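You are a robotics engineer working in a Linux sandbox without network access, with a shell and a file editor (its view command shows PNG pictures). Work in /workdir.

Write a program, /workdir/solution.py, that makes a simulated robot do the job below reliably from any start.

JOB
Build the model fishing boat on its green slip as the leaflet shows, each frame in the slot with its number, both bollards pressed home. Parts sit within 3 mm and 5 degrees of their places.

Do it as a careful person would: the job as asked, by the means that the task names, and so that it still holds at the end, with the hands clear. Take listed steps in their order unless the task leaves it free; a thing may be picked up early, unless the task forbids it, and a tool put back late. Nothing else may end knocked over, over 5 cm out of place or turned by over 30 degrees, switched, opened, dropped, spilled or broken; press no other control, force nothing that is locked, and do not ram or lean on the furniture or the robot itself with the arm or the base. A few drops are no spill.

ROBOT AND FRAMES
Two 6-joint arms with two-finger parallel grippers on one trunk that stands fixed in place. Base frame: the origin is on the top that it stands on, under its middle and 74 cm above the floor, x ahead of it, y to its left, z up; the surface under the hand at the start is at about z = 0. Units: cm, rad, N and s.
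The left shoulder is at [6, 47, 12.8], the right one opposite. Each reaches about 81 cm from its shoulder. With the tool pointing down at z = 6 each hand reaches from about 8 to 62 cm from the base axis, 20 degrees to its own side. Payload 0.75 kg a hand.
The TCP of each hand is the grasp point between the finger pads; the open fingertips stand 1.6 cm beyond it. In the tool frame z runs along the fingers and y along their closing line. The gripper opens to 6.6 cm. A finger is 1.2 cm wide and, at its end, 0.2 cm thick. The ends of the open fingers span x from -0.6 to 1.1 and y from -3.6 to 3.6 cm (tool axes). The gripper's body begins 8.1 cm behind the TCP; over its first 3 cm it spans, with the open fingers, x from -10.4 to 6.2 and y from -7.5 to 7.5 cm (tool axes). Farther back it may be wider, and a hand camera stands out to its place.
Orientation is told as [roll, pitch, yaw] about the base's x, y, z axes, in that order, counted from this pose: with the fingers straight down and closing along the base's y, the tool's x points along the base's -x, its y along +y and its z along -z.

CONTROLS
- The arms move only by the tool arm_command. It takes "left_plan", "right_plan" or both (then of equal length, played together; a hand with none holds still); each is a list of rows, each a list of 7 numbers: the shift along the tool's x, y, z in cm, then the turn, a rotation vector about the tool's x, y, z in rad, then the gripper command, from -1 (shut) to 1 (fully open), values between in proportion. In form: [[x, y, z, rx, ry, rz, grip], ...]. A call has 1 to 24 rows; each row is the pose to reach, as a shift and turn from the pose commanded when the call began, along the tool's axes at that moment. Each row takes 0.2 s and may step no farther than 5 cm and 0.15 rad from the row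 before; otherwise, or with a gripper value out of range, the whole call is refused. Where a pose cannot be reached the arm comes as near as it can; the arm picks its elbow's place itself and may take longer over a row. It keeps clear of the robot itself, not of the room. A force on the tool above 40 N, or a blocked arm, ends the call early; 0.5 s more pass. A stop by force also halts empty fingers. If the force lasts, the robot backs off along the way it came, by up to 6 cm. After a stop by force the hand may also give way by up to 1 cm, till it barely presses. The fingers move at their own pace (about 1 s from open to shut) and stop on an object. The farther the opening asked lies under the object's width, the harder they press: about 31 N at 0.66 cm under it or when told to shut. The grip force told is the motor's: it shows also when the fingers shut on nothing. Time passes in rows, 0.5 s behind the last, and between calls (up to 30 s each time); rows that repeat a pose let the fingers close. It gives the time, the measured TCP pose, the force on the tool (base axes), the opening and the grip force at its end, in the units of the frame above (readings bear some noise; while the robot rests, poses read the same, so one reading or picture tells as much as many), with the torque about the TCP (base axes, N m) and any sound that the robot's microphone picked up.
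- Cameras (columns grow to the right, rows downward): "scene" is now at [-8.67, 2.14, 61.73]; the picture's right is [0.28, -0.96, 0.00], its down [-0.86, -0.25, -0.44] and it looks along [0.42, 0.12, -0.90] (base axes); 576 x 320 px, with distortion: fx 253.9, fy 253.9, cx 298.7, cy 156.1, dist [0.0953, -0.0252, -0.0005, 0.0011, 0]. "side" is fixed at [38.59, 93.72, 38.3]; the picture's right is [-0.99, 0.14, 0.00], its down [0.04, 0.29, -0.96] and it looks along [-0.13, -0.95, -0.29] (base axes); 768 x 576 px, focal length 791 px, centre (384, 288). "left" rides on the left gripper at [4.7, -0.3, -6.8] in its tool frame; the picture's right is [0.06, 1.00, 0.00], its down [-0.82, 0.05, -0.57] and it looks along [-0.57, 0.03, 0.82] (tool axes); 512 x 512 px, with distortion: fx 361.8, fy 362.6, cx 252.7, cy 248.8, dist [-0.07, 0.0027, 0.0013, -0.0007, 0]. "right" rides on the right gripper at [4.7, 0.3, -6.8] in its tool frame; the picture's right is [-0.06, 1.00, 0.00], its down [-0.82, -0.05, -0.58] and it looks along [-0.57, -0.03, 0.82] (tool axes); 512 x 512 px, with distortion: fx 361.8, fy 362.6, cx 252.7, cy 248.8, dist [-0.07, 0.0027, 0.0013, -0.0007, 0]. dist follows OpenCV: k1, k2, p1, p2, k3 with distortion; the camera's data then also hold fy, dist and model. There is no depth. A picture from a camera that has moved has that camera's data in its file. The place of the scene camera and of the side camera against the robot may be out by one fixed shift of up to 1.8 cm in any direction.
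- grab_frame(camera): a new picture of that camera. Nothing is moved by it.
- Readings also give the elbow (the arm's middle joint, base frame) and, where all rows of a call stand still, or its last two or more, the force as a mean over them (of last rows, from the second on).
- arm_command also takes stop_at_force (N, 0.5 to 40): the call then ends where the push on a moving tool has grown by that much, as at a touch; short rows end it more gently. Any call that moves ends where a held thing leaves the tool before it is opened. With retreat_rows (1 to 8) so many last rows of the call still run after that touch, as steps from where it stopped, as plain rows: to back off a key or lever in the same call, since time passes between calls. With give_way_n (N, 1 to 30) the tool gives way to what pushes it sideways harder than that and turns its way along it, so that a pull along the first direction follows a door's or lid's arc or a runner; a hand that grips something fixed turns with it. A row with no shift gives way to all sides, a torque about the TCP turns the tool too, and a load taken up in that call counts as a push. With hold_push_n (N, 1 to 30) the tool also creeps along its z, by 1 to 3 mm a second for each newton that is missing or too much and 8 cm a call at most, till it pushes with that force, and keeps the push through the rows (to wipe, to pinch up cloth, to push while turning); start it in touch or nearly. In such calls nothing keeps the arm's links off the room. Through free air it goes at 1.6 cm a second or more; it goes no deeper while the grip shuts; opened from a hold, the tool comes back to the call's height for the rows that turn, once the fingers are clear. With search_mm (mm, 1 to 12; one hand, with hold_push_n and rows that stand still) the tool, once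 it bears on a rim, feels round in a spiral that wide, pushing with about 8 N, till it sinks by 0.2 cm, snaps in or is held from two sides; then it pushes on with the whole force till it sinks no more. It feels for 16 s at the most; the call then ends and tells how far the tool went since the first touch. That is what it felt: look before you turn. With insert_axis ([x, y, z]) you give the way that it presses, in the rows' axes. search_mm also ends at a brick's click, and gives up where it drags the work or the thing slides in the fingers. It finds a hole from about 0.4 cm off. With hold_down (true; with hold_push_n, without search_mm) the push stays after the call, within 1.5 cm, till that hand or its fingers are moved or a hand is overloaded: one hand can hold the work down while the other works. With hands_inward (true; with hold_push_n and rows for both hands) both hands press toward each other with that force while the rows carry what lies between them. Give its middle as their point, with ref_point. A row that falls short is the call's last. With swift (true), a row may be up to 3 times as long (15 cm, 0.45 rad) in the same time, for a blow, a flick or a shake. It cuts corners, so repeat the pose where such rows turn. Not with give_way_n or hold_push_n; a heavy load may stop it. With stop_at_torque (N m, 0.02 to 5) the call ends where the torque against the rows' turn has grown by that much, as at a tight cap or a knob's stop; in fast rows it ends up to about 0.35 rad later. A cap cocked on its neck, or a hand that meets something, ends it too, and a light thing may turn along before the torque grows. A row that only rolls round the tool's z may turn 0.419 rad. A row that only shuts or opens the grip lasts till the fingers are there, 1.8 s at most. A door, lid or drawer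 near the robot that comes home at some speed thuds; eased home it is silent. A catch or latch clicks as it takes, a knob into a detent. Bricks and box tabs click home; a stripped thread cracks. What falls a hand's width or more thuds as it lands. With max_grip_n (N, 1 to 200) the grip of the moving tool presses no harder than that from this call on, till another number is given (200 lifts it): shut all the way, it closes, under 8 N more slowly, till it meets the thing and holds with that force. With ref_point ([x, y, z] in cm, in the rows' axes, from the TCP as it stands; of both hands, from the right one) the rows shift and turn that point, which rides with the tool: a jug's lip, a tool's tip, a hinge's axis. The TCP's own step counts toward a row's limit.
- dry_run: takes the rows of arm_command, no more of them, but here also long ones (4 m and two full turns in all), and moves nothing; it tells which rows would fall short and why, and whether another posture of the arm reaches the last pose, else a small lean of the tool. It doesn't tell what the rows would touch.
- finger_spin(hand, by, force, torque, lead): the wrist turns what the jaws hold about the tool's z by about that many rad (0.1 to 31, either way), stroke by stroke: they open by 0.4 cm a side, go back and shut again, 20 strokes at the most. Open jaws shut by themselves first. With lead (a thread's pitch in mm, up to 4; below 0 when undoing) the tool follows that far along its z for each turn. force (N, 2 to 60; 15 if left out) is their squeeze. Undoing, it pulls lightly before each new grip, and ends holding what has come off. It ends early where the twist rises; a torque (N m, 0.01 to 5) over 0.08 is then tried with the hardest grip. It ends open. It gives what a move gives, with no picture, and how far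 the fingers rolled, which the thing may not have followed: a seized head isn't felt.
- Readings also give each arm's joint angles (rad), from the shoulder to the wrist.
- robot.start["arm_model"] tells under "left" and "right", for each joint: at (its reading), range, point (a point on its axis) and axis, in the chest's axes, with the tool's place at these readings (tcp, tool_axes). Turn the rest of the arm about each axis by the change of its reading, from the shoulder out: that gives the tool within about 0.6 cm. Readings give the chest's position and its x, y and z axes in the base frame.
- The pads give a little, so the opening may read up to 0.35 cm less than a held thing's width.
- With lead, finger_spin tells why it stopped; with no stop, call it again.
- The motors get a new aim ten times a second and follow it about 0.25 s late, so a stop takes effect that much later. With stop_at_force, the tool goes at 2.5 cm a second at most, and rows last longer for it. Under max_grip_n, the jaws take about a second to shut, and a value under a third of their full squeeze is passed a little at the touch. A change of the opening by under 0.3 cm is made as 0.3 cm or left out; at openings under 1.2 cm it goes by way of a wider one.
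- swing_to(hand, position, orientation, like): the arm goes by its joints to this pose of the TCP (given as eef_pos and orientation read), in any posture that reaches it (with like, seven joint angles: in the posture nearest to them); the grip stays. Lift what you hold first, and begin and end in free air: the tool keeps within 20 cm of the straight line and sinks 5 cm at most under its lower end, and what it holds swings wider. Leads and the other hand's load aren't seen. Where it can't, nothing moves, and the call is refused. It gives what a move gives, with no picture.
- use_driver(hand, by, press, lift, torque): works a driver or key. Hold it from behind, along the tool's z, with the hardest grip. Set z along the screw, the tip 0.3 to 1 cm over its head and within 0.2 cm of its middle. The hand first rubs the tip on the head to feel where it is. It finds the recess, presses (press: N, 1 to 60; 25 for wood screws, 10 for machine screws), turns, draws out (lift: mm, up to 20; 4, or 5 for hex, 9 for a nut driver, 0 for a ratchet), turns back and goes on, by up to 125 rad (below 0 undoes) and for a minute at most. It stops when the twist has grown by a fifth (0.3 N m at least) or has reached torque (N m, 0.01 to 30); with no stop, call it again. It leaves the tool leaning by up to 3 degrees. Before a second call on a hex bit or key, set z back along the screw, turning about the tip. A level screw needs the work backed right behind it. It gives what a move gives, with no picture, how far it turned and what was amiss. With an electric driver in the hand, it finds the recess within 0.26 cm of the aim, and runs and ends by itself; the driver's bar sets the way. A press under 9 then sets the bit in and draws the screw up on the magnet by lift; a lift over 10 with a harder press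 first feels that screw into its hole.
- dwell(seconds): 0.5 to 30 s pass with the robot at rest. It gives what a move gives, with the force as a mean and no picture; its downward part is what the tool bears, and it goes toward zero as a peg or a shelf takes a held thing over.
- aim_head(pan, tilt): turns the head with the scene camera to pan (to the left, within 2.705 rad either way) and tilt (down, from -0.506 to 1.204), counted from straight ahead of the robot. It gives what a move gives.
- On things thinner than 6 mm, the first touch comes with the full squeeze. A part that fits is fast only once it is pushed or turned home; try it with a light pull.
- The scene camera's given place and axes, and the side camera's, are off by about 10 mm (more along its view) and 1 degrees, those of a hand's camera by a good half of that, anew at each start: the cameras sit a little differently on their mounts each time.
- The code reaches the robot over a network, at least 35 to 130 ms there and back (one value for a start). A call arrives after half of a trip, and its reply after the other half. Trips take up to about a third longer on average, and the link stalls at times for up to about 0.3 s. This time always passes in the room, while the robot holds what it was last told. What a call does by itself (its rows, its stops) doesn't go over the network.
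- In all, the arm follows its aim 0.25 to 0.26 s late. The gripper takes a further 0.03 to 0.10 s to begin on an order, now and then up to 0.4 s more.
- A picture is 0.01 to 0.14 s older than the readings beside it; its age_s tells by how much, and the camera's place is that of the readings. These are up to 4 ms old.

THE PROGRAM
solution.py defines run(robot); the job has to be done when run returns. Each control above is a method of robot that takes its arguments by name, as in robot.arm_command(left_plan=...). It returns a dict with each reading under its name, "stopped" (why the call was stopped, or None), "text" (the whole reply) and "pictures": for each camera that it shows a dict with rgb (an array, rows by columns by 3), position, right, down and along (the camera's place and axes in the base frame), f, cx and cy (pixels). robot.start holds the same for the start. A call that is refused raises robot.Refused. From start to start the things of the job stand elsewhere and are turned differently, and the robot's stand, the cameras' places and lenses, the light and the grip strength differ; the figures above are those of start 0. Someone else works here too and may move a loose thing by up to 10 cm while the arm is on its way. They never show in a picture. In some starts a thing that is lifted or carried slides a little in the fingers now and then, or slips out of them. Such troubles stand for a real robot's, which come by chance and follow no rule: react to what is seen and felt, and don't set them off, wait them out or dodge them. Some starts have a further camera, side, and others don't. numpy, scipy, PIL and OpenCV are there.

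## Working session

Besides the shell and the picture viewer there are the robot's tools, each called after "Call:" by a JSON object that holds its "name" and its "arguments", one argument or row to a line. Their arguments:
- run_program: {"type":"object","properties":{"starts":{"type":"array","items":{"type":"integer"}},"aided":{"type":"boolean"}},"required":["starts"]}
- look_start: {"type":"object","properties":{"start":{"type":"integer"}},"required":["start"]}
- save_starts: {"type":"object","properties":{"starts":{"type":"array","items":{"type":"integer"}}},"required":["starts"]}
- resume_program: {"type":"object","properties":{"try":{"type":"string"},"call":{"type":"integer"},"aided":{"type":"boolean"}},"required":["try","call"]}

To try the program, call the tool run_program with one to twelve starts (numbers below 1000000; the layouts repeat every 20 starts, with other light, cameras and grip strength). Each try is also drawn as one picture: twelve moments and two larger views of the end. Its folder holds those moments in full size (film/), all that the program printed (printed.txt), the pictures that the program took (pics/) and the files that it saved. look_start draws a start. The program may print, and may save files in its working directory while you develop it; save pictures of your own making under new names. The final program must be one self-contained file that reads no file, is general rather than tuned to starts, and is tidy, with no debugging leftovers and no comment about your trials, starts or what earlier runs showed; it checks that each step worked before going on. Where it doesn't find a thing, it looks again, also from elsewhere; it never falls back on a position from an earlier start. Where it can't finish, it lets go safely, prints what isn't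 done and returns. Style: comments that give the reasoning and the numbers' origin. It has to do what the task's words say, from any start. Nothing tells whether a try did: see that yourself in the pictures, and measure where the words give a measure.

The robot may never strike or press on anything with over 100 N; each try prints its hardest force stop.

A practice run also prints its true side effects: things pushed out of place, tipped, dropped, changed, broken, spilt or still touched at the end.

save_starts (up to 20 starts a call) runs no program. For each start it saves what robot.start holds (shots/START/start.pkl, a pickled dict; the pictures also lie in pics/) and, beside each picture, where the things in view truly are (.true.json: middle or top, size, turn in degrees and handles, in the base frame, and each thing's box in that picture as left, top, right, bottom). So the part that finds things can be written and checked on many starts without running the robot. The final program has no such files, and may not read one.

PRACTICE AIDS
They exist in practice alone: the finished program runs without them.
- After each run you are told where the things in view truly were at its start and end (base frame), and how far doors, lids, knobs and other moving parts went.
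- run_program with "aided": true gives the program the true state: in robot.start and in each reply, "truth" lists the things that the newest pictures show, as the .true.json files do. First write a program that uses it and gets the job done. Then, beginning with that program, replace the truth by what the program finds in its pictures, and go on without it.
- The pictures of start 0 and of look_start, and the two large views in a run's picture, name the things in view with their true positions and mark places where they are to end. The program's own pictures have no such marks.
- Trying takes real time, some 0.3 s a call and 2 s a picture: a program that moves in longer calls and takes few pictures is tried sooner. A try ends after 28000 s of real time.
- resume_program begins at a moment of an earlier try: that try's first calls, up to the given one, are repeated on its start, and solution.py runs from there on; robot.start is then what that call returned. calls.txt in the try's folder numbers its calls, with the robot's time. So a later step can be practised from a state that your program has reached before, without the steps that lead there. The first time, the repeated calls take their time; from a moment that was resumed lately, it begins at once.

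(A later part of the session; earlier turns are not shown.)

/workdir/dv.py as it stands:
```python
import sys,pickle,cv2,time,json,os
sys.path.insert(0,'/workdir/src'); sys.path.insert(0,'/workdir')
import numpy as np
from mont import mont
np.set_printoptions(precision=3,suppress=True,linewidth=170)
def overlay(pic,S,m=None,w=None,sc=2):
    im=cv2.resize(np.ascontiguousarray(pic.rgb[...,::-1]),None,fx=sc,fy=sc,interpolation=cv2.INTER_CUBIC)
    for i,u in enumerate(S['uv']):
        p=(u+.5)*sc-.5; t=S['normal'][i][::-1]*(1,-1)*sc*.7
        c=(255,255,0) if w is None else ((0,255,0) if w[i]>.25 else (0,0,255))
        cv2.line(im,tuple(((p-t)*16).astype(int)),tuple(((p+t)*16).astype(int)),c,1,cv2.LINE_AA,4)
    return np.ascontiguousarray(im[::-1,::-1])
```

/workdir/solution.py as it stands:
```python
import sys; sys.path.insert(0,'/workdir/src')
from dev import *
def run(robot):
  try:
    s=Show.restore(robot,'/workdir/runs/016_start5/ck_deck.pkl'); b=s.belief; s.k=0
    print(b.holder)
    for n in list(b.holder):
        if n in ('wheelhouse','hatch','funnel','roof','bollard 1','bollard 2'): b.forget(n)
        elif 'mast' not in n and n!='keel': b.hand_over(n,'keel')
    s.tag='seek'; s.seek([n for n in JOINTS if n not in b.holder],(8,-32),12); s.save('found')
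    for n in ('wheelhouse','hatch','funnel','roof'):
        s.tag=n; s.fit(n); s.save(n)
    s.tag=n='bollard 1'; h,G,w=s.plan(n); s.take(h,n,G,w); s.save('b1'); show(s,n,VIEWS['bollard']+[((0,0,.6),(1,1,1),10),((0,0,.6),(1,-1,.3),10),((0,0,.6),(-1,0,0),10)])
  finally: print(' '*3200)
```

```bash
cd /workdir && cat src/scout.py src/dev.py
```

```text
from grasp import *

# ---- Looking about ----

REST = np.array([0.0, -0.45, 1.75, 0.0, 1.6, 0.0])       # hand in front of its shoulder, high up, fingers down
TALLEST = 8.0                                            # no part that lies loose reaches this high


def find_slip(picture):
    """The robot's base in the board's frame, from the green slip in a picture of the scene camera; or None."""
    step = 0.4
    x, y = np.meshgrid(np.arange(5, 60, step), np.arange(-50, 50, step), indexing='ij')
    Q = apply(inv(picture.told), np.stack([x, y, np.full_like(x, 2.87)], -1))
    red, green, blue = cv2.remap(picture.blurred(2), picture.project(Q).astype(np.float32), None, cv2.INTER_LINEAR).T
    mask = ((green > red + 0.03) & (green > blue + 0.02)).T.astype(np.uint8)
    count, labels, stats, _ = cv2.connectedComponentsWithStats(cv2.morphologyEx(mask, cv2.MORPH_CLOSE, np.ones((5, 5))))
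    for k in 1 + np.argsort(-stats[1:, cv2.CC_STAT_AREA])[:3]:
        centre, size, angle = cv2.minAreaRect(np.float32([x[labels == k], y[labels == k]]).T)
        if abs(max(size) - 36) < 4 and abs(min(size) - 9.5) < 3:
            yaw = np.radians(angle + 90 * (size[0] > size[1]))
            return inv(pose((*centre, 0), rot(EZ * ((yaw + np.pi / 2) % np.pi - np.pi / 2))))
    return None


def borne_out(support, name, share=0.5):
    """Whether a picture showed enough of a body's edges, and showed them where they are believed to be."""
    return name in support and support[name][0] > share and support[name][1] >= 10


def belied(support, name):
    """Whether a picture should have shown a body clearly, and did not."""
    return name in support and support[name][0] < 0.4 and support[name][1] >= 20


class Scout:
    """Moves the hands about the table and keeps the belief true with their cameras."""

    def __init__(self, robot):
        self.robot = robot
        self.belief = Belief(np.eye(4), robot.start)
        self.arms = {hand: Arm(robot, self.belief, hand) for hand in HANDS}
        self.lens = {hand: Picture(robot.start['pictures'][hand]) for hand in HANDS}

    def room(self, hand, without=(), partner=None):
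        """What this hand has to keep clear of; partner are the other arm's joint angles, if not the present ones."""
        b = self.belief
        parts = [(name, b.pose(name)) for name, holder in b.holder.items() if holder != hand and name not in without]
        partner = [b.angles(other(hand))] if partner is None else partner
        return Room(b, hand, parts, [(q, b.width[other(hand)]) for q in partner])

    def load(self, hand):
        name = self.belief.held(hand)
        return name and (name, self.belief.value[name])

    def travel(self, hand, q):
        b = self.belief
        corners = self.room(hand).route(b.angles(hand), q, b.width[hand], self.load(hand))
        if corners is None:
            raise Trouble(f'the {hand} arm has no free way')
        way = np.concatenate([between(a, c, 0.5)[1:] for a, c in zip(corners, corners[1:])])
        self.arms[hand].follow(way, 2.0 if b.held(hand) else 3.0)

    def rest(self, hand):
        if np.linalg.norm((self.belief.q[hand] - REST) * LEVER) > 5:
            self.travel(hand, REST)

    def free_hand(self, point):
        """The hand that is to look at a point, with its fingers out of the picture and the other arm out of its way."""
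        b = self.belief
        hand = min(HANDS, key=lambda h: (bool(b.held(h)), np.linalg.norm(apply(b.value['stand'], SHOULDER[h]) - point)))
        if np.linalg.norm(b.tool(other(hand))[:2, 3] - point[:2]) < 35 and not b.held(other(hand)):
            self.rest(other(hand))
        self.arms[hand].jaws(WIDEST)
        return hand

    def shoot(self, hand):
        self.lens[hand] = Picture(self.robot.grab_frame(camera=hand)['pictures'][hand])
        return self.belief.see(self.lens[hand], hand)

    def look(self, hand, needed=()):
        """Takes a picture in, and tells how well it bears out each body.

        A fit that belies the board, or misses one of the needed bodies, would spoil the calibration and is dropped."""
        b = self.belief
        before = dict(b.value), b.cov.copy()
        support = self.shoot(hand)
        if belied(support, 'board') and support['board'][1] > 80 or not all(borne_out(support, n, 0.65) for n in needed):
            debug('   picture dropped')
            b.value, b.cov = before
            return {}
        return support

    # Choosing where to look from

    def vantages(self, hand, points, distances, dips, partner=None):
        """Joint angles, clear of everything, that aim the camera from some random side at one of the points each."""
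        b, rng, n = self.belief, self.belief.rng, len(points)
        turn, dip = rng.uniform(-np.pi, np.pi, n), np.radians(rng.uniform(*dips, n))
        sight = np.column_stack([np.cos(turn) * np.cos(dip), np.sin(turn) * np.cos(dip), -np.sin(dip)])
        cameras = np.tile(np.eye(4), (n, 1, 1))
        cameras[:, :3, 3] = points - sight * rng.uniform(*distances, (n, 1))
        # Any roll will do. The picture's upper half is free of the fingers, so the point is put a little above the middle.
        facing = Rot.from_euler('ZYZ', np.column_stack([turn, np.pi / 2 + dip, rng.uniform(-np.pi, np.pi, n)]))
        cameras[:, :3, :3] = (facing * Rot.from_rotvec(rng.uniform(-0.35, -0.05, (n, 1)) * EX)).as_matrix()
        tools = cameras @ inv(b.value[hand + ' mount'])
        if len(b.holder) < len(JOINTS):
            tools = tools[(apply(tools, ARM_BALLS[6][:, :3])[..., 2].min(1) > TALLEST + 3) & (tools[:, 2, 3] > TALLEST + 2)]
        q = b.solve(hand, tools)
        q = q[slack(q - b.value[hand + ' offset']) > 0.1]
        q = q[self.room(hand, partner=partner).clearance(q, WIDEST, self.load(hand), 2.5) > 2.4]
        if not len(q):
            raise Trouble(f'the {hand} hand has no place to look from')
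        return q

    def viewpoint(self, hand, point, doubt, belief=None, distances=(13, 24), dips=(8, 70), partner=None):
        """Joint angles from which a picture aimed at a point leaves the least doubt."""
        b, rng = belief or self.belief, self.belief.rng
        q = self.vantages(hand, np.tile(point, (1500, 1)), distances, dips, partner)
        effort = np.linalg.norm((q - b.angles(hand)) * LEVER, axis=1)
        tried = np.argsort(effort * rng.uniform(0.3, 1, len(q)))[:30]
        return q[min(tried, key=lambda k: doubt(b.foresee(self.lens[hand], hand, q[k])) * (1 + effort[k] / 300))]

    def inspect(self, name, hand=None, distances=(15, 26), dips=(20, 80), needed=()):
        """Looks at a part from where a picture would tell most about it, even if it has shifted a little."""
        b = self.belief
        hand = hand or self.free_hand(b.middle(name))
        weights = np.r_[1, 1, 0.5, np.full(2, MESHES[name].radius / 2), MESHES[name].radius / 2 * (not is_round(name))]

        def doubt(seen):
            A = adjoint(inv(b.pose(name) @ pose(MESHES[name].centre))) @ seen.twist(name) * weights[:, None]
            return np.sqrt(np.trace(A @ seen.cov @ A.T))

        later = b.copy()
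        later.loosen(name, 0.03, 0.01)
        self.travel(hand, self.viewpoint(hand, b.middle(name), doubt, later, distances, dips))
        return self.look(hand, needed)

    # Finding

    def begin(self):
        """Finds the board, fixes each camera's seat and arm by a first picture of it, and finds all parts."""
        b = self.belief
        for arm in self.arms.values():
            arm.swing(REST)
        for pan, tilt in ((0, 1.05), (0, 0.85), (0.35, 1.0), (-0.35, 1.0)):
            self.robot.aim_head(pan=pan, tilt=tilt)
            stand = find_slip(Picture(self.robot.grab_frame(camera='scene')['pictures']['scene']))
            if stand is not None:
                break
        else:
            raise Trouble('the green slip is not to be seen')
        b.value['stand'] = stand
        for name, T in racked().items():
            b.place(name, T, (0.1, 0.1, 0.01), 0.015)
        seen = []
        for hand, names in (('left', ('frame 4', 'keel', 'stringer 1')), ('right', ('tall mast', 'keel'))):
            needed = ('board', f'{hand} finger +', f'{hand} finger -')
            if not any(self.inspect('deck', hand, (30, 36), (50, 90), needed) for _ in range(6)):
                raise Trouble(f'the {hand} camera does not show the board')
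            seen += [self.inspect(name, hand, (20, 28)) for name in names]
            if hand == 'left':
                self.rest(hand)
        # The parts without a rack are laid out beyond the bow.
        self.seek([name for name in JOINTS if name not in b.holder], (4, -30), 17)
        for name in racked():
            if not any(borne_out(support, name, 0.6) for support in seen):
                self.check(name)

    def check(self, name):
        """Looks whether a part is where it is believed to be, and seeks it if it is not."""
        b = self.belief
        T = b.pose(name)
        b.loosen(name, 0.15, 0.04)
        if not borne_out(self.inspect(name), name, 0.55) and not self.confirm(name, T, 1.5):
            self.seek([name], apply(T, MESHES[name].centre), 8)

    def confirm(self, name, T, shift=0.3):
        """Whether the part is at about T: it is sought anew in a close picture, and must then show in a second one."""
        b = self.belief
        b.forget(name)
        b.place(name, T, (shift, shift, 0.5), 0.2)
        point, far = b.middle(name), max(17, 1.7 * MESHES[name].radius)
        hand = self.free_hand(point)
        try:
            # From straight above, a part that is upside down may look the same.
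            self.travel(hand, self.viewpoint(hand, point, lambda seen: np.linalg.norm(seen.doubt(name)), None,
                                             (far, far + 9), (45, 70)))
        finally:
            b.forget(name)
        self.look(hand)
        for merit, T in Ground(b, self.lens[hand], hand).find(name, [(T, shift)])[:2]:
            if merit > 0.25 and np.linalg.norm(apply(T, MESHES[name].centre) - point) < 3 + 4 * shift:
                b.place(name, T, 0.2, 0.1)
                b.fit(self.lens[hand], hand)
                if borne_out(self.inspect(name, hand, (far - 3, far + 9)), name, 0.55):
                    debug('found', name, round(merit, 2), b.middle(name).round(1), b.pose(name)[2, :3].round(2))
                    return True
                b.forget(name)
        debug('refuted', name, point.round(1))
        return False

    def overlook(self, odds):
        """Looks down on as much as can be of the likely places; their odds fall where it has seen the ground."""
        b, rng = self.belief, self.belief.rng
        points = PLACES[rng.choice(len(PLACES), 3000, p=odds ** 2 / (odds ** 2).sum())]
        hand = self.free_hand(points[0])
        lens = self.lens[hand]
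        fingers = View(lens, b.camera(hand), [body for body in b.bodies(hand) if body[0].startswith(hand)])
        free = np.uint8(faces(fingers) < 0)

        def covered(camera, mask):
            """The places that lie near enough, and well inside the free part of a picture."""
            Q = apply(inv(camera), PLACES)
            mask = cv2.erode(mask, np.ones((13, 13)), borderValue=0)
            inside = cv2.remap(mask, np.float32(lens.project(Q) / 4)[None], None, cv2.INTER_NEAREST)[0]
            return (inside > 0) & (Q[:, 2] > 0) & (np.linalg.norm(Q, axis=1) < 1.35 * camera[2, 3])

        def worth(q):
            camera = b.value['stand'] @ fk(hand, q) @ b.value[hand + ' mount']
            return odds[covered(camera, free)].sum() / (1 + np.linalg.norm((q - b.angles(hand)) * LEVER) / 400)

        self.travel(hand, max(self.vantages(hand, points, (28, 36), (58, 90))[:300], key=worth))
        self.look(hand)
        ground = Ground(b, self.lens[hand], hand)
        odds[covered(ground.camera, free)] *= 0.5
        odds[covered(ground.camera, np.ascontiguousarray(ground.colours.bare[2::4, 2::4]))] *= 0.4
        return ground

    def seek(self, names, near, spread):
        """Looks over the table, from this place outward, till the parts are found."""
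        b, refuted = self.belief, []
        odds = np.exp(-0.5 * (np.linalg.norm(PLACES[:, :2] - near[:2], axis=1) / spread) ** 3) + 0.002
        for _ in range(30):
            missing = [name for name in names if name not in b.holder]
            if not missing:
                return
            ground = self.overlook(odds)
            sightings = [(merit, name, T) for name in missing for merit, T in ground.find(name)
                         if merit > (0.15 if kind(name) == 'bollard' else 0.3)]
            # The large parts come first, since a bit of one of them may look like a small one.
            for merit, name, T in sorted(sightings, key=lambda one: (kind(one[1]) == 'bollard', -one[0])):
                middle, eye = apply(T, MESHES[name].centre), ground.camera[:3, 3]
                taken = [apply(b.pose(part), cloud(MESHES[part], COARSE)) for part in missing if part in b.holder]
                taken += [place[None] for what, place, best in refuted if what == kind(name) and merit < best + 0.1]
                if name in b.holder or any(np.linalg.norm(np.cross(P - eye, unit(middle - eye)), axis=1).min() < 0.8 for P in taken):
                    continue
                if not self.confirm(name, T):
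                    refuted.append((kind(name), middle, merit))
        debug('not found', missing)
import os
os.environ['OMP_NUM_THREADS']='1'; os.environ['OPENBLAS_NUM_THREADS']='1'
import sys,pickle,time
sys.path.insert(0,'/workdir/src'); sys.path.insert(0,'/workdir')
from job import *
from dv import overlay
import arm as _arm
def _setstate(b,st):
    b.__dict__.update(st); b.holder={k:v or 'board' for k,v in b.holder.items()}
Belief.__setstate__=_setstate
class Spy:
    """counts calls, so that a run can be resumed"""
    def __init__(s,robot): s._r=robot; s.n=0; s.start=robot.start; s.Refused=robot.Refused
    def __getattr__(s,k):
        f=getattr(s._r,k)
        def g(**kw):
            s.n+=1; return f(**kw)
        return g
class Dev(Builder):
    def __init__(s,robot):
        super().__init__(Spy(robot)); s.k=0; s.tag=''; os.makedirs('o',exist_ok=True)
    def shoot(s,hand):
        b=s.belief; before=b.copy(); data=s.robot.grab_frame(camera=hand)['pictures'][hand]; s.lens[hand]=Picture(data)
        sup=b.see(s.lens[hand],hand)
        im=overlay(s.lens[hand],*b.seen); cv2.putText(im,f'{s.k} {hand} {s.tag}',(8,28),0,.9,(0,255,255),2); cv2.imwrite(f'o/{s.k:03d}.jpg',im)
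        if hasattr(before,'seen'): del before.seen
        pickle.dump((dict(data),hand,before),open(f'o/{s.k:03d}.pkl','wb'))
        A=pose([0,0,10]); d=difference(before.camera(hand)@A,b.camera(hand)@A)
        print(f'  [{s.k} {hand[0]} {s.tag}] jump %.1f'%(np.linalg.norm(d[:3])*10),' '.join('%s:%.2f/%d'%(n,x,c) for n,(x,c) in sup.items() if (x<.55 and c>15) or b.holder.get(n) in HANDS))
        s.k+=1; return sup
    def save(s,name):
        r=s.robot
        st={k:v for k,v in s.__dict__.items() if k not in('robot','arms')}
        pickle.dump((st,{h:{k:v for k,v in a.__dict__.items() if k not in('robot','belief')} for h,a in s.arms.items()},r.n),open(f'ck_{name}.pkl','wb')); print('CHECKPOINT',name,'call',r.n)
    @classmethod
    def restore(cls,robot,path):
        s=cls.__new__(cls); st,arms,n=pickle.load(open(path,'rb')); s.__dict__.update(st); s.robot=Spy(robot); s.robot.n=n; s.arms={}
        for h in HANDS:
            a=Arm.__new__(Arm); a.__dict__.update(arms[h]); a.robot=s.robot; a.belief=s.belief; s.arms[h]=a
        os.makedirs('o',exist_ok=True); return s
def show(s,name,views):
    """holds a part up to the other camera; views are (point, direction of sight, distance) in the part's frame"""
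    b=s.belief; h=b.holder[name]; e=other(h); s.arms[e].jaws(WIDEST); tag=s.tag; s.tag='show '+name
    for P,v,d in views:
        for up in (EZ,-EZ,EX,EY,-EX,-EY):
            if abs(unit(v)@up)>.9: continue
            C=pose(np.array(P)-unit(v)*d,axes(v,up)); G=C@inv(b.value[e+' mount'])
            if not np.isfinite(crowding(inv(b.value[name]),b.width[h],np.array([G]),[5.4])[0]): continue
            try:
                if not s.offer(h,name,G): continue
                s.travel(e,b.solve(e,b.pose(name)@G)); s.look(e); print('SHOWN',name,s.k-1); break
            except Trouble as x: print('show',x)
    s.tag=tag
VIEWS=dict(frame=[((0,0,2.4),EY,14),((0,0,1.5),(0,-1,.8),13)],stringer=[((0,8,0),(1,0,.1),12),((0,-8,0),(.5,.5,1),12)],deck=[((0,-9,0),(.2,0,1),20),((0,12,0),(1,0,.3),14)],
 wheelhouse=[((0,0,0),(.3,.2,1),13),((0,0,1),(0,1,.05),14)],hatch=[((0,0,0),(.5,.3,1),12),((0,0,.5),(0,1,0),13),((0,0,.5),(1,0,0),13)],roof=[((0,0,0),(.5,.3,1),13),((0,0,.5),(0,1,0),14)],
 funnel=[((0,0,0),(.3,.2,1),11),((0,0,1),(1,0,0),11)],bollard=[((0,0,.6),(1,0,0),10.5),((0,0,.6),(0,1,0),10.5)],mast=[((0,0,1),(1,0,0),11),((0,0,1),(0,1,0),11)])
class Show(Dev):
    def best_seat(s,hand,name):
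        if name not in s.__dict__.setdefault('shown',[]): s.shown.append(name); show(s,name,VIEWS[kind(name)])
        return super().best_seat(hand,name)
```

```bash
cd /workdir && cat src/belief.py
```

```text
import copy
from scipy.linalg import block_diag
from sight import *
from kit import *

# ---- What the robot believes ----


def weigh(S, weight):
    """The weighted transpose of one body's edge samples, for least squares.

    Errors of shape and shading are shared by a body's edges, so no number of them says more than about 0.1 mm
    and 0.1 degrees."""
    W = S['twist'].T * weight
    floor = adjoint(pose(S['P'].mean(0))) * np.repeat((0.008, 0.0015), 3)
    return np.linalg.solve(np.eye(6) + W @ S['twist'] @ floor @ floor.T, W)


class Belief:
    """One Kalman filter over the robot's place, the errors of its arms and cameras, and the pose of every part.

    The tools truly lie several degrees from where they are read. Fixed joint offsets, sag under gravity and the
    camera's seat explain that to about 0.5 mm; the rest is play, which is forgotten as a joint moves."""

    PLAY = np.array([0.0015, 0.0015, 0.0015, 0.002, 0.002, 0.002])

    def __init__(self, stand, start):
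        self.value, self.at, self.cov = {}, {}, np.zeros((0, 0))
        self.q, self.width, self.holder = {}, {}, {}
        self.rng = np.random.default_rng(0)
        self.add('stand', stand, [1.5, 1.5, 0.1, 0.002, 0.002, 0.03])
        for hand in HANDS:
            self.q[hand], self.width[hand] = joints(start, hand), start[hand + '_width']
            mount = inv(fk(hand, self.q[hand])) @ Picture(start['pictures'][hand]).told
            self.add(hand + ' mount', mount, [0.3, 0.3, 0.6, 0.008, 0.008, 0.008])
            self.add(hand + ' offset', np.zeros(6), [0.015, 0.015, 0.02, 0.025, 0.03, 0.03])
            self.add(hand + ' sag', np.zeros(6), [1e-4, 0.01, 0.01, 0.01, 0.01, 1e-4])
            self.add(hand + ' play', np.zeros(6), self.PLAY)
            self.add(hand + ' jaws', np.zeros(2), [0.015, 0.015])

    def add(self, name, value, sigma):
        """Enters a quantity anew, unrelated to all others."""
        if name not in self.at:
            n = len(self.cov)
            self.at[name] = slice(n, n + len(sigma))
            self.cov = np.pad(self.cov, (0, len(sigma)))
        k = self.at[name]
        self.value[name] = value
        self.cov[k], self.cov[:, k] = 0, 0
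        self.cov[k, k] = np.diag(np.square(sigma))

    def place(self, name, T, shift, turn):
        """Enters a part that lies loose at about T, to within a shift and a turn in the board's axes."""
        self.holder[name] = 'board'
        self.add(name, T, np.full(6, 1e-4))
        self.loosen(name, shift, turn)

    def forget(self, name):
        for rider in [part for part, holder in self.holder.items() if holder == name]:
            self.hand_over(rider, 'board')
        self.holder.pop(name, None)

    def loosen(self, name, shift, turn, frame=None):
        """A part may have shifted and turned by this much, in the given frame or else about its own middle."""
        T = self.pose(name)
        A = adjoint(inv(T) @ (pose(self.middle(name)) if frame is None else frame))
        L = A * np.r_[np.broadcast_to(shift, 3), np.broadcast_to(turn, 3)]
        self.cov[self.at[name], self.at[name]] += L @ L.T

    def slip(self, name, scale):
        """A held part may have slipped by about scale (cm), mainly along the pads."""
        pads = self.tool(self.holder[name]) @ pose(TIP)
        self.loosen(name, scale * np.array([1, 0.4, 1]), scale * np.array([0.2, 0.4, 0.2]), pads)

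    def fade(self, name, keep, sigma):
        k = self.at[name]
        keep = np.broadcast_to(keep, self.value[name].shape)
        self.value[name] = self.value[name] * keep
        self.cov[k] *= keep[:, None]
        self.cov[:, k] *= keep
        self.cov[k, k] += np.diag((1 - keep ** 2) * np.square(sigma))

    def copy(self):
        twin = copy.copy(self)
        for name in ('value', 'at', 'cov', 'q', 'width', 'holder'):
            setattr(twin, name, getattr(self, name).copy())
        return twin

    def read(self, hand, q, width=None):
        self.fade(hand + ' play', np.exp(-np.abs(q - self.q[hand]) / 0.03), self.PLAY)
        self.q[hand] = q
        if width is not None:
            self.fade(hand + ' jaws', np.exp(-abs(width - self.width[hand]) / 0.1), 0.015)
            self.width[hand] = width

    def hand_over(self, name, holder):
        """From now on the part rides with this holder: a hand, the board or another part."""
        T, before = self.pose(name), self.twist(name)
        self.holder[name], self.value[name] = holder, inv(self.pose(holder)) @ T
        F = np.eye(len(self.cov))
        F[self.at[name]] = adjoint(inv(T)) @ (before - self.twist(holder))
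        self.cov = F @ self.cov @ F.T

    def held(self, hand):
        return next((name for name, holder in self.holder.items() if holder == hand), None)

    # Poses in the board's frame

    @staticmethod
    def load(hand, q):
        """Gravity's torque on each joint, as a share of its greatest, for equal masses at elbow, wrist and hand."""
        frames, J = links(hand, q), joint_twists(hand, q)
        masses = ((2, frames[2][:3, 3]), (3, frames[3][:3, 3]), (6, apply(frames[6], (0, 0, -11))))
        torque = sum(-(J[2] + J[3] * p[1] - J[4] * p[0]) * (np.arange(6) < n) for n, p in masses)
        return torque / (1, 150, 70, 9, 9, 1)

    def error(self, hand, q):
        return self.value[hand + ' offset'] + self.value[hand + ' sag'] * self.load(hand, q) + self.value[hand + ' play']

    def angles(self, hand):
        return self.q[hand] + self.error(hand, self.q[hand])

    def tool(self, hand):
        return self.value['stand'] @ fk(hand, self.angles(hand))

    def camera(self, hand):
        return self.tool(hand) @ self.value[hand + ' mount']

    def pose(self, name):
        if name in self.holder:
            return self.pose(self.holder[name]) @ self.value[name]
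        return self.tool(name) if name in HANDS else np.eye(4)

    def middle(self, name):
        return apply(self.pose(name), MESHES[name].centre)

    def solve(self, hand, T):
        """The true joint angles that put the tool at T."""
        return ik(hand, inv(self.value['stand']) @ T)

    # How each pose moves with the filter's state, as a motion about the board's origin

    def tool_twist(self, hand):
        A = np.zeros((6, len(self.cov)))
        A[:, self.at['stand']] = adjoint(self.value['stand'])
        J = adjoint(self.value['stand']) @ joint_twists(hand, self.angles(hand))
        A[:, self.at[hand + ' offset']] = A[:, self.at[hand + ' play']] = J
        A[:, self.at[hand + ' sag']] = J * self.load(hand, self.q[hand])
        return A

    def twist(self, name):
        if name in self.holder:
            A = self.twist(self.holder[name])
            A[:, self.at[name]] = adjoint(self.pose(name))
            return A
        hand = name.split()[0]
        A = self.tool_twist(hand) if hand in HANDS else np.zeros((6, len(self.cov)))
        if name.endswith('camera'):
            A[:, self.at[hand + ' mount']] = adjoint(self.camera(hand))
        elif 'finger' in name:
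            A[:3, self.at[hand + ' jaws'].start + name.endswith('-')] = self.tool(hand)[:3, 1]
        return A

    def doubt(self, name, against='board', point=None):
        """Standard deviations of a part's place and turn against another body, in the board's axes."""
        point = self.middle(name) if point is None else point
        A = adjoint(pose(-np.asarray(point))) @ (self.twist(name) - self.twist(against))
        return np.sqrt(np.einsum('ij,jk,ik->i', A, self.cov, A).clip(0))

    def bodies(self, eye):
        out = [(name, MESHES[name], np.eye(4)) for name in ('table', 'leaflet', 'board')]
        out += [(name, MESHES[name], self.value['stand'] @ T) for name, T in STAND]
        out += [(name, MESHES[name], self.pose(name)) for name in self.holder]
        for hand in HANDS:
            frames = self.value['stand'] @ np.array(links(hand, self.angles(hand)))
            for k, side in enumerate('+-'):
                y = (0.5 - k) * self.width[hand] + self.value[hand + ' jaws'][k]
                out.append((f'{hand} finger {side}', MESHES['finger ' + side], frames[6] @ pose((0, y, 0))))
            if hand != eye:
                out += [('arm', mesh, frames[link] @ T) for link, mesh, T in ARM_MESHES]
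        return out

    def shift(self, base, step):
        for name, k in self.at.items():
            self.value[name] = base[name] @ nudge(step[k]) if base[name].ndim == 2 else base[name] + step[k]

    def tell(self, A, residual, sigma):
        """An ordinary measurement: A times the state's error was found to be residual, give or take sigma."""
        gain = self.cov @ A.T @ np.linalg.inv(A @ self.cov @ A.T + np.diag(np.square(sigma)))
        self.shift(dict(self.value), gain @ residual)
        self.cov = self.cov - gain @ A @ self.cov

    # Pictures

    def view(self, picture, hand):
        view = View(picture, self.camera(hand), self.bodies(hand))
        eye = self.twist(hand + ' camera')
        view.twists = np.array([self.twist(name) - eye for name in view.names])
        return view

    def foresee(self, picture, hand, q):
        """The belief as it would be after a picture from joint angles q that showed just what is expected."""
        twin = self.copy()
        twin.read(hand, q - self.error(hand, q))
        view = twin.view(picture, hand)
        S = view.sample(8)
        contrast = (np.abs(S['expect']).max(1) / 0.5).clip(0, 1) ** 2
        seen = np.flatnonzero(np.bincount(S['owner'], contrast, len(view.names)) > 3)
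        if len(seen):
            M = block_diag(*(weigh(pick(S, mine), 0.5 * contrast[mine]) @ S['twist'][mine]
                             for mine in S['owner'] == seen[:, None]))
            A = np.concatenate(view.twists[seen])
            AP = A @ twin.cov
            twin.cov -= AP.T @ np.linalg.solve(np.eye(len(M)) + M @ AP @ A.T, M @ AP)
        return twin

    def acquire(self, picture, hand):
        """Wide search: a step of the state that brings every doubtful body to within a pixel or two of its picture.

        First the hand's own fingers, which fix the camera's seat, then the board with all that is sure on it,
        which fixes the arm, then the other hand and each doubtful part by itself."""
        base, cov, step = dict(self.value), self.cov, np.zeros(len(self.cov))
        view = self.view(picture, hand)
        S = view.sample(8)
        parts = [name for name in view.names if name in self.holder]
        sure = [name for name in parts if self.holder[name] not in HANDS
                and (self.doubt(name) * np.repeat((1, MESHES[name].radius), 3)).max() < 0.25]
        groups = [[f'{hand} finger +', f'{hand} finger -'], ['board'] + sure]
        groups += [[name] for name in parts if name not in sure]
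        groups += [[f'{other(hand)} finger +', f'{other(hand)} finger -']]
        for group in groups:
            owners = [view.names.index(name) for name in group if name in view.names]
            mine = pick(S, np.isin(S['owner'], owners))
            if len(mine['P']) < 8:
                continue
            A = view.twists[owners[0]]
            size, ways = np.linalg.eigh(A @ cov @ A.T)
            spread = ways * np.sqrt(size.clip(1e-12))
            J = mine['twist'] @ spread / np.sqrt(len(mine['P']))
            if np.linalg.norm(J) < 1.8:
                continue
            u, _ = search(picture, view.camera, lambda scale: view.sample_of(owners, scale), spread, self.rng)
            J = np.linalg.qr(J, mode='r')
            H, found = J @ np.linalg.solve(spread, A), J @ u
            gain = cov @ H.T @ np.linalg.inv(H @ cov @ H.T + 0.4 ** 2 * np.eye(len(H)))
            step, cov = step + gain @ found, cov - gain @ H @ cov
            self.shift(base, step)
            view = self.view(picture, hand)
            S = view.sample(8)
        self.value = base
        return step

    def see(self, picture, hand):
        """Takes a picture in. What it does not bear out is loosened and fitted again, and the better fit is kept."""
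        for arm in HANDS:
            self.fade(arm + ' play', 0.96, self.PLAY)
        prior = dict(self.value), self.cov.copy()
        support = self.fit(picture, hand)
        for scale in (1, 2.5):
            poor = [name for name, (share, count) in support.items() if share < 0.6 and count >= 15]
            if not poor:
                break
            best = self.value, self.cov, self.seen
            self.value, self.cov = dict(prior[0]), prior[1].copy()
            for name in poor:
                arm = next((h for h in HANDS if name.startswith(h)), hand)
                if self.holder.get(name) in HANDS:
                    self.slip(name, 0.2 * scale)
                elif name in self.holder:
                    self.loosen(name, 0.1 * scale, 0.025 * scale)
                elif name == 'board' or arm != hand:
                    k = self.at[arm + ' play']
                    self.cov[k, k] += np.diag((2 * scale * self.PLAY) ** 2)
            again = self.fit(picture, hand)
            gain = sum((again[name][0] - share) * count for name, (share, count) in support.items() if name in again)
            if gain > 0.1 * min(support[name][1] for name in poor) + 4:
                support = again
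            else:
                self.value, self.cov, self.seen = best
        # Pictures share their errors, so many of them must not add up to certainty.
        for name in support.keys() & self.holder.keys():
            self.loosen(name, 0.003, 0.0005)
        return support

    def fit(self, picture, hand):
        """Fits everything in view to the picture's edges.

        Returns, for each body in view, the share of its clear edges that the picture bears out, and their number."""
        step = self.acquire(picture, hand)
        base = dict(self.value)
        size, ways = np.linalg.eigh(self.cov)
        L = ways * np.sqrt(size.clip(1e-14))
        u = np.linalg.solve(L, step)
        for widths, least in (((3, 2.2, 1.6), 0), ((1.6, 1.2, 1, 1), 0.3)):
            self.shift(base, L @ u)
            view, origin = self.view(picture, hand), u
            S = view.sample(4)
            where, score = edge_profiles(picture, S, int(2.5 * widths[0] + 2))
            A, owner = view.twists @ L, S['owner']
            clear = (np.abs(S['expect']).max(1) > 0.25) | S['unknown']
            for width in widths:
                offset = (S['twist'] * (A @ (u - origin))[owner]).sum(1)
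                found, weight = match(where, score, offset, width)
                weight = weight / (1 + ((found - offset) / width) ** 2)
                H, g, support = np.eye(len(u)), np.zeros(len(u)), {}
                for k, name in enumerate(view.names):
                    mine = owner == k
                    if (mine & clear).sum() < 4:
                        continue
                    support[name] = ((weight[mine & clear] > 0.25).mean(), (mine & clear).sum())
                    if support[name][0] < least:
                        continue
                    J, W = S['twist'][mine], weigh(pick(S, mine), weight[mine] / (1.3 * width) ** 2)
                    H += A[k].T @ W @ J @ A[k]
                    g += A[k].T @ W @ (found[mine] + J @ A[k] @ origin)
                u = np.linalg.solve(H, g)
        self.shift(base, L @ u)
        self.cov = L @ np.linalg.solve(H, L.T)
        self.seen = S, found - offset, weight
        return support
```

```bash
cd /workdir && cat src/find.py && cat mock.py g2.py g1.py ov.py
```

```text
from belief import *

# ---- Finding parts that may lie anywhere ----

CELL, SPAN, WAYS = 0.2, 24, 16        # the ground's grid (cm), its half width, and the number of edge directions
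LEVEL = 0.5                           # edges are taken to lie at a multiple of this height
PLACES = np.stack(np.meshgrid(np.arange(-20, 40, 2.0), np.arange(-62, 63, 2.0), [0.5]), -1).reshape(-1, 3)
SHADE = np.float32([0.925, 0.985, 1.09])      # in the shade, blue falls off more than red


def kind(name):
    return name.rstrip(' 123456').split()[-1]


def is_round(name):
    return kind(name) in ('funnel', 'bollard', 'mast')


def floor(xy):
    """The height of the ground at these places: the table's, the board's or the slip's."""
    height = np.zeros(xy.shape[:-1])
    for middle, size, top in FLATS:
        height[(np.abs(xy - middle) < np.array(size) / 2).all(-1)] = top
    return height


def grounded(mesh, up):
    """The pose of a mesh that touches the ground at the origin with this direction of its own pointing up."""
    R = axes(up, EX if abs(up[1]) > 0.7 else EY).T
    return pose(-np.r_[(R @ mesh.centre)[:2], (mesh.V @ R[2]).min()], R)


def resting(name):
    """The poses in which a part can lie on level ground at the origin, but for a turn about the vertical."""
    ups = dict(keel=(EX, -EX), frame=(EY,), stringer=(EZ,), deck=(EZ, -EZ), wheelhouse=(EZ, -EZ, EX, EY), hatch=(EZ, -EZ),
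               roof=(EZ, -EZ), funnel=(EZ, -EZ, EX), bollard=((1, 0, 0.1), -EZ), mast=(EX,))[kind(name)]
    return [grounded(MESHES[name], up) for up in ups]


def like_paint(logs, paint):
    """How much (0 to 1) log colours look like a paint in more or less light.

    Tints hold to about 0.04, except that gloss washes a strong colour out toward the lamp's white."""
    own = LOG_COLOUR[paint] - LOG_COLOUR[PAINT['white']]
    own = (own - (own @ THIRD)[..., None]).astype(np.float32)
    d = logs - LOG_COLOUR[paint].astype(np.float32)
    light = d @ THIRD
    tint = d - light[..., None] * SHADE
    tint = tint - own * ((tint * own).sum(-1) / ((own * own).sum(-1) + 0.1)).clip(-0.3, 0.1)[..., None]
    return np.exp(-0.5 * ((tint * tint).sum(-1) / 0.08 ** 2 + (light / np.where(light > 0, 0.5, 1.2)) ** 2))


def faces(view):
    """The face that every fourth pixel of a view shows, or -1."""
    pixels = np.stack(np.meshgrid(*(np.arange(2, n, 4) for n in view.picture.size)), -1)
    return view.cast(view.picture.rays(pixels))[0][1].reshape(pixels.shape[:2])


class Colours:
    """A picture's log colours as they would be in standard light, taken from the board and the table in it."""

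    def __init__(self, picture, view):
        face = faces(view)
        ground = [k for k, name in enumerate(view.names) if name in ('table', 'board')]
        bare = np.isin(view.tri_owner[face], ground) & (face >= 0)
        level = bare & (view.up[face] > 0.9)
        excess = (picture.blurred(1)[2::4, 2::4] - LOG_COLOUR[view.paint[face]])[level]
        self.logs = picture.blurred(1) - np.float32(np.median(excess, 0) if len(excess) > 200 else -0.15)
        self.bare = cv2.resize(cv2.erode(np.uint8(bare), np.ones((2, 2))), picture.size.tolist())

    def share(self, view, name):
        """How much the pixels that should show a part have its colours."""
        k = view.names.index(name)
        corners = view.picture.project(view.tris[view.tri_owner == k].reshape(-1, 3)).clip(0, view.picture.size - 1)
        pixels = np.stack(np.meshgrid(*np.linspace(corners.min(0), corners.max(0), 40).T), -1).astype(np.float32)
        face = view.cast(view.picture.rays(pixels))[0][1].reshape(40, 40)
        mine = (view.tri_owner[face] == k) & (face >= 0)
        logs = cv2.remap(self.logs, pixels, None, cv2.INTER_LINEAR)
        return like_paint(logs[mine], view.paint[face[mine]]).mean() if mine.any() else 0


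class Ground:
    """A picture laid flat on the ground, in which parts are sought by their colours and their outlines from above."""

    def __init__(self, belief, picture, hand):
        self.belief, self.picture, self.hand = belief, picture, hand
        self.camera = camera = belief.camera(hand)
        sight = camera[:3, :3] @ (0, -0.15, 1)
        centre = camera[:3, 3] - sight * camera[2, 3] / min(sight[2], -0.5)
        self.xy = centre[:2] + np.stack(np.meshgrid(*[np.arange(-SPAN, SPAN, CELL)] * 2, indexing='ij'), -1)
        self.floor = floor(self.xy)
        self.colours = Colours(picture, View(picture, camera, belief.bodies(hand)))
        self.flats, self.maps = {}, {}

    def flat(self, level):
        """The colours that the cells have if they lie this high above the ground, their slopes, and which are in sight."""
        if level not in self.flats:
            Q = apply(inv(self.camera), np.dstack([self.xy, self.floor + level * LEVEL]))
            uv = self.picture.project(Q).astype(np.float32)
            logs = cv2.remap(self.colours.logs, uv, None, cv2.INTER_LINEAR)
            seen = cv2.erode(cv2.remap(self.colours.bare, uv, None, cv2.INTER_NEAREST), np.ones((3, 3))) > 0
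            seen &= ((self.xy > PLACES[0, :2]) & (self.xy < PLACES[-1, :2])).all(-1)
            self.flats[level] = logs, 3 * np.array(np.gradient(cv2.GaussianBlur(logs, (0, 0), 0.8), axis=(0, 1))), seen
        return self.flats[level]

    def edges(self, level, way, expect):
        """How much each cell looks like an edge at this height, facing this way, with this step in colour."""
        if (level, way, expect) not in self.maps:
            _, (dx, dy), seen = self.flat(level)
            c, s = np.float32([np.cos(way * 2 * np.pi / WAYS), np.sin(way * 2 * np.pi / WAYS)])
            want = np.float32(expect)
            across, along = likeness(c * dx + s * dy, want, False), np.abs((c * dy - s * dx) @ THIRD)
            score = (across / (across + along + 0.1 + 0.4 * np.linalg.norm(want))).astype(np.float32)
            self.maps[level, way, expect] = np.where(seen, score, np.float32(0.1))
        return self.maps[level, way, expect]

    def patches(self, level, paints):
        """How much more each cell looks like one of these paints than like bare wood."""
        if (level, paints) not in self.maps:
            logs, _, seen = self.flat(level)
            mine, wood = (np.max([like_paint(logs, p) for p in ps], 0) for ps in (paints, (PAINT['table'], PAINT['board'])))
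            self.maps[level, paints] = np.where(seen, mine / (mine + wood + 0.1), 0.1).astype(np.float32)
        return self.maps[level, paints]

    def outline(self, name, rest):
        """Points on a resting part's edges as seen from straight above, their directions and steps in colour."""
        mesh = MESHES[name]
        view = View(self.picture, pose((0, 0, 20 + 2 * mesh.radius), rot(EX * np.pi)),
                    [(name, mesh, rest), ('ground', box_mesh((200, 200, 1), 'board'), pose((0, 0, -0.5)))])
        S = view.sample(2, owners=[0])
        contrast = np.linalg.norm(S['expect'], axis=1)
        S = pick(S, contrast > min(0.4 * contrast.max(), 0.1))
        S = pick(S, slice(None, None, len(S['P']) // 50 + 1))
        # An edge is the same from either side, so all are taken from light to dark.
        sense = np.where(S['expect'].sum(1) > 0, -1, 1)[:, None]
        normal = S['normal'] * sense
        return S['P'], np.arctan2(-normal[:, 1], normal[:, 0]), list(map(tuple, (S['expect'] * sense * 4).round() / 4))

    def mean(self, points, maps):
        """For each cell, the mean of the maps at these offsets from it."""
        n, pad = len(self.xy), int(np.abs(points[:, :2]).max() / CELL) + 2
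        total = np.zeros((n + 2 * pad, n + 2 * pad), np.float32)
        for (i, j), one in zip(pad - np.round(points[:, :2] / CELL).astype(int), maps):
            total[i:i + n, j:j + n] += one
        return total[pad:-pad, pad:-pad] / len(points)

    def guesses(self, name):
        """The poses at which a part fits best, best first, each with its score."""
        found, mesh = [], MESHES[name]
        # Points inside a part show one of its paints from whichever side it is seen.
        inside = cloud(mesh, 0.3)
        inside = 0.85 * inside[::len(inside) // 30 + 1] + 0.15 * mesh.centre
        for rest in resting(name):
            P, facing, expect = self.outline(name, rest)
            body = apply(rest, inside)
            paints = tuple(np.unique(mesh.paint[mesh.N @ rest[2, :3] > (0.9 if name in ('roof', 'hatch') else -1)]))
            patches = [self.patches(level, paints) for level in np.round(body[:, 2] / LEVEL).astype(int)]
            upright = abs(rest[2, 2]) > 0.9
            whole = 0.01 if upright and is_round(name) else np.pi if upright and name not in ('keel', 'deck') else 2 * np.pi
            levels = np.round(P[:, 2] / LEVEL).astype(int)
            best, turn = np.zeros(self.floor.shape), np.zeros(self.floor.shape)
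            for yaw in np.arange(0, whole, min(1.5 * CELL / np.linalg.norm(P[:, :2], axis=1).max(), 0.2)):
                R = rot(EZ * yaw)
                ways = np.round((facing + yaw) * WAYS / (2 * np.pi)).astype(int) % WAYS
                score = self.mean(P @ R.T, map(self.edges, levels, ways, expect)) * self.mean(body @ R.T, patches)
                turn[score > best] = yaw
                best = np.maximum(best, score)
            for _ in range(3):
                i, j = np.unravel_index(best.argmax(), best.shape)
                found.append((best[i, j], pose((*self.xy[i, j], self.floor[i, j]), rot(EZ * turn[i, j])) @ rest))
                best[max(i - 6, 0):i + 7, max(j - 6, 0):j + 7] = 0
        self.maps = {}
        return sorted(found, key=lambda guess: -guess[0])

    def find(self, name, hints=()):
        """Places where the part seems to be, best first: the merit (0 to 1) and the pose of each.

        The best guesses and the hints are fitted to the picture, and judged by their edges and their colours."""
        guesses, fitted, found = self.guesses(name), [], []
        tries = [(T, 0.3) for score, T in guesses[:5] if score > max(0.07, 0.5 * guesses[0][0])]
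        for T, shift in tries + list(hints):
            twin = self.belief.copy()
            twin.place(name, T, (shift, shift, 0.3), (0.12, 0.12, 0.12))
            share, count = twin.fit(self.picture, self.hand).get(name, (0, 0))
            if count >= 8:
                merit = share * self.colours.share(twin.view(self.picture, self.hand), name) * (1 - 0.05 * (T[2, 2] < -0.5))
                fitted.append((merit, twin.pose(name), twin.middle(name)))
                debug('     ', name, 'edge %.2f/%d merit %.2f' % (share, count, merit), T[2, :3].round(1), twin.middle(name).round(1))
        for merit, T, middle in sorted(fitted, key=lambda one: -one[0]):
            if all(np.linalg.norm(middle - apply(known, MESHES[name].centre)) > 1.2 for _, known in found):
                found.append((merit, T))
        return found
"""runs solution.py against a kinematic stand-in, to catch slips in the code and test the planning"""
import os,sys; os.environ['OMP_NUM_THREADS']='1'; os.environ['OPENBLAS_NUM_THREADS']='1'
from dv import *
import dev
from dev import *
class Mock:
    class Refused(Exception): pass
    def __init__(s,k):
        s.start=pickle.load(open(f'/workdir/shots/{k}/start.pkl','rb')); s.T={h:fk(h,joints(s.start,h)) for h in HANDS}; s.w={h:6.6 for h in HANDS}; s.k=k; s.calls=0; s.rows=0
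    def reply(s):
        r=dict(s.start); s.calls+=1
        for h in HANDS:
            q=ik(h,s.T[h]); q=q-Arm.SAG*Belief.load(h,q); r[h+'_joint angles']=np.insert(q,2,0); r[h+'_width']=s.w[h]; r[h+'_eef_pos']=fk(h,q)[:3,3]
        return r
    def swing_to(s,hand,position,orientation,like): s.T[hand]=fk(hand,np.delete(like,2)); return s.reply()
    def arm_command(s,**kw):
        for h in HANDS:
            if h+'_plan' in kw:
                R=np.array(kw[h+'_plan']); assert len(R)<=24; P=np.array([np.eye(4)]+[nudge(r[:6]) for r in R]); D=inv(P[:-1])@P[1:]; s.rows+=len(R)
                assert np.linalg.norm(D[:,:3,3],axis=1).max()<5 and np.linalg.norm(rotvec(D),axis=1).max()<.15
                s.T[h]=s.T[h]@P[-1]; s.w[h]=(R[-1,6]+1)*3.3 if R[-1,6]>-1 else getattr(s,'expect',.4)
        return s.reply()
    def aim_head(s,**kw): return s.reply()
    def dwell(s,**kw): return s.reply()
    def grab_frame(s,camera): return s.start
def look(s,hand):
    b=s.belief; b.cov=b.foresee(s.lens[hand],hand,b.angles(hand)).cov; s.k+=1
    return {n:(1.,100) for n in list(b.holder)+['board']+[f'{h} finger {x}' for h in HANDS for x in '+-']}
Dev.shoot=look
_take=Dev.take
def take(s,hand,name,G,width):
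    s.robot._r.expect=width-.1; return _take(s,hand,name,G,width)
Dev.take=take
_put=Dev.put
def put(s,hand,name,turn):
    _put(s,hand,name,turn); s.belief.value[name]=pose(JOINTS[name][1])@turn
Dev.put=put
NM={'white wheelhouse':'wheelhouse','wheelhouse roof':'roof','hatch cover':'hatch','boat funnel':'funnel'}
BOLL={0:((-2.6,-29.9),(-6.5,-27)),1:((-1,-30),(-9.4,-16.8)),2:((-6.3,-22.1),(-6.5,-25.6)),3:((-4.6,-43.8),(-6.6,-13.5)),4:((-4.3,-21.7),(-1.3,-30)),8:((-8.6,-26),(-8.7,-14.9)),11:((-5.3,-42.5),(-9.5,-21.5)),13:((-7.3,-14.6),(-7.2,-20.7)),18:((1.7,-35),(-2.5,-25.4)),19:((-3,-25.5),(-1.4,-32))}
def seek(s,names,near,spread):
    k=s.robot._r.k; things=json.load(open(f'/workdir/shots/{k}/pics/000_scene.true.json'))['things']; m=[t for t in things if t['name']=='tall mast'][0]['centre']; org=np.array([m[0]-2,m[1]+22.5,0]); rng=np.random.default_rng(k)
    for t in things:
        n=NM.get(t['name'])
        if n in names:
            R=rot(EZ*np.radians(t['yaw']+90))@rot(EX*np.radians(t['tilt'] if t['tilt']>45 else 0)); s.belief.place(n,pose(np.array(t['centre'])-org,R)@pose(-MESHES[n].centre),.05,.01)
    for i in (1,2):
        if f'bollard {i}' in names:
            xy=BOLL[k][i-1] if k in BOLL else rng.uniform((-10,-42),(-7,-14)); s.belief.place(f'bollard {i}',pose((*xy,.9*(xy[0]>-5.5 and xy[1]>-42)),rot(EZ*rng.uniform(0,6.3)))@resting('bollard 1')[0],.05,.01)
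Dev.seek=seek
_restore=Dev.restore.__func__
def restore(cls,robot,path):
    s=_restore(cls,robot,path)
    for h in HANDS: robot.T[h]=fk(h,s.arms[h].aim); robot.w[h]=s.belief.width[h]
    return s
Dev.restore=classmethod(restore)
if __name__=='__main__':
    os.makedirs('/tmp/m',exist_ok=True); import runpy; f=runpy.run_path('/workdir/solution.py')['run']; os.chdir('/tmp/m')
    for k in sys.argv[1:]:
        m=Mock(int(k)); t=time.time(); f(m); print('layout',k,'calls',m.calls,'rows',m.rows,'cpu %.0f'%(time.time()-t))
from g1 import *
import kin,scout,job,find,arm
os.chdir('/tmp/m'); log=[]
def dbg(*a):
    if a[0] in('plan','pass','lay'): log.append(' '.join(map(str,a[:4] if a[0]!='plan' else a[2:6])))
for m in (scout,job,find,arm): m.debug=dbg
first=sys.argv[1]
for k in map(int,sys.argv[2:]) if sys.argv[2:] else range(20):
    s,b,org=world(k,first); t=time.time(); out=[]
    for n in list(JOINTS)[list(JOINTS).index(first):]:
        log.clear()
        try: s.fit(n)
        except Trouble as e:
            log.append('FAIL '+str(e)); b.place(n,s.seat(n),.01,.001)
            for h in HANDS: s.arms[h].swing(REST)
        if len(log)>1 or 'FAIL' in log[0] or float(log[0].split()[1])>2.5: out.append(n+': '+', '.join(log))
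    print(k,org.round(),'%.0fs'%(time.time()-t),' | '.join(out),flush=True)
import os; os.environ['OMP_NUM_THREADS']='1'; os.environ['OPENBLAS_NUM_THREADS']='1'
from mock import *
import job
def world(k,upto):
    m=Mock(k); s=Dev(m); b=s.belief
    things=json.load(open(f'/workdir/shots/{k}/pics/000_scene.true.json'))['things']; c=[t for t in things if t['name']=='tall mast'][0]['centre']; org=np.array([c[0]-2,c[1]+22.5,0])
    b.value['stand']=pose(-org)
    for h in HANDS: s.arms[h].swing(REST)
    for n,T in racked().items(): b.place(n,T,.01,.001)
    s.seek([n for n in JOINTS if n not in b.holder],0,0)
    for n in JOINTS:
        if n==upto: break
        b.place(n,s.seat(n),.01,.001)
    return s,b,org
if __name__=='__main__':
  os.chdir('/tmp/m'); done=set()
  for k in range(20):
    s,b,org=world(k,'bollard 1')
    if tuple(org.round()) in done: continue
    done.add(tuple(org.round())); print(k,org.round())
    for n in ('bollard 1','bollard 2'):
        G,w,e=grasps(n); kinds=np.unique(twins(n)); tilt=np.degrees(np.arctan2(G[kinds,2,0],-G[kinds,2,2])).round()
        for h in HANDS:
            c=s.seat_costs(h,n,G[kinds],w[kinds]).min(0)
            print('  ',n,h[0],' '.join('%d:%.1f'%(t,c[tilt==t].min()) for t in np.unique(tilt) if np.isfinite(c[tilt==t].min())))
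import sys,glob
from mont import mont
r=glob.glob(f'runs/{int(sys.argv[1]):03d}_start'+(sys.argv[5] if len(sys.argv)>5 else '*'))[0]; idx=eval(sys.argv[2])
import os
mont([p for p in (f'{r}/o/{i:03d}.jpg' for i in idx) if os.path.exists(p)],int(sys.argv[3]) if len(sys.argv)>3 else 3,'v/a.png',float(sys.argv[4]) if len(sys.argv)>4 else .6)
```

View /workdir/start0/pics/000_scene.png

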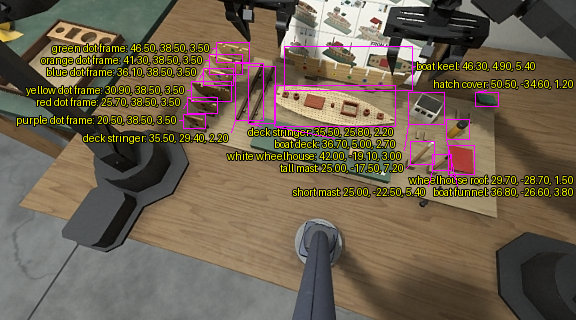

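```bash
cd /workdir && sed -i 's/(8,-32),12/(4,-30),17/' solution.py
```

```text
(no output)
```

Call:
{"name": "resume_program", "arguments": {
  "try": "016_start5",
  "call": 495
}}

```text
start 5: the program ran to its end; ended at 1556 s after 216 calls; force stops 0; side effects: mb bollard0 is still touched; picture: runs/019_start5/film.png
truly, at the start (base frame, cm): boat keel middle [46.3, -0.1, 5.4], turned -90.0 degrees; red dot frame middle [25.7, 33.5, 3.5], turned 0.0 degrees; orange dot frame middle [41.3, 33.5, 3.5], turned 0.0 degrees; yellow dot frame middle [30.9, 33.5, 3.5], turned 0.0 degrees; green dot frame middle [46.5, 33.5, 3.5], turned 0.0 degrees; blue dot frame middle [36.1, 33.5, 3.5], turned 0.0 degrees; purple dot frame middle [20.5, 33.5, 3.5], turned 0.0 degrees; deck stringer middle [35.5, 20.8, 2.2], turned 0.0 degrees; deck stringer middle [35.5, 24.4, 2.2], turned 0.0 degrees; boat deck middle [36.7, 0.0, 2.7], turned -90.0 degrees; white wheelhouse middle [45.0, -22.7, 3.0], turned -99.0 degrees; wheelhouse roof middle [48.4, -39.5, 1.5], turned 132.0 degrees; hatch cover middle [34.5, -27.7, 1.8], turned 140.0 degrees; boat funnel middle [28.4, -37.5, 3.8], turned -1.0 degrees; tall mast middle [25.0, -22.5, 7.2], turned -90.0 degrees; short mast middle [25.0, -27.5, 5.4], turned -90.0 degrees
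truly, at the end (base frame, cm): boat keel middle [23.0, -0.1, 7.6], turned -90.0 degrees; red dot frame middle [23.0, 10.9, 8.1], turned -90.0 degrees; orange dot frame middle [23.0, 6.6, 8.1], turned -90.0 degrees; yellow dot frame middle [23.0, 2.2, 8.1], turned -89.0 degrees; boat deck middle [23.0, -0.1, 11.6], turned -90.0 degrees; white wheelhouse middle [23.0, 5.3, 13.2], turned -90.0 degrees; wheelhouse roof middle [23.0, 5.3, 15.2], turned -90.0 degrees; hatch cover middle [23.0, -4.7, 12.3], turned 90.0 degrees; boat funnel middle [23.0, 0.1, 14.0], turned -61.0 degrees; tall mast middle [25.0, -22.5, 7.2], turned -90.0 degrees; short mast middle [25.0, -27.5, 5.4], turned -90.0 degrees; black bollard middle [25.3, -4.8, 26.5], turned -142.0 degrees; building slip middle [23.0, 0.0, 2.8], turned -90.0 degrees; boat board middle [33.5, 0.0, 1.4], turned -90.0 degrees; boat leaflet middle [61.2, 2.0, 13.3], turned -89.0 degrees
```

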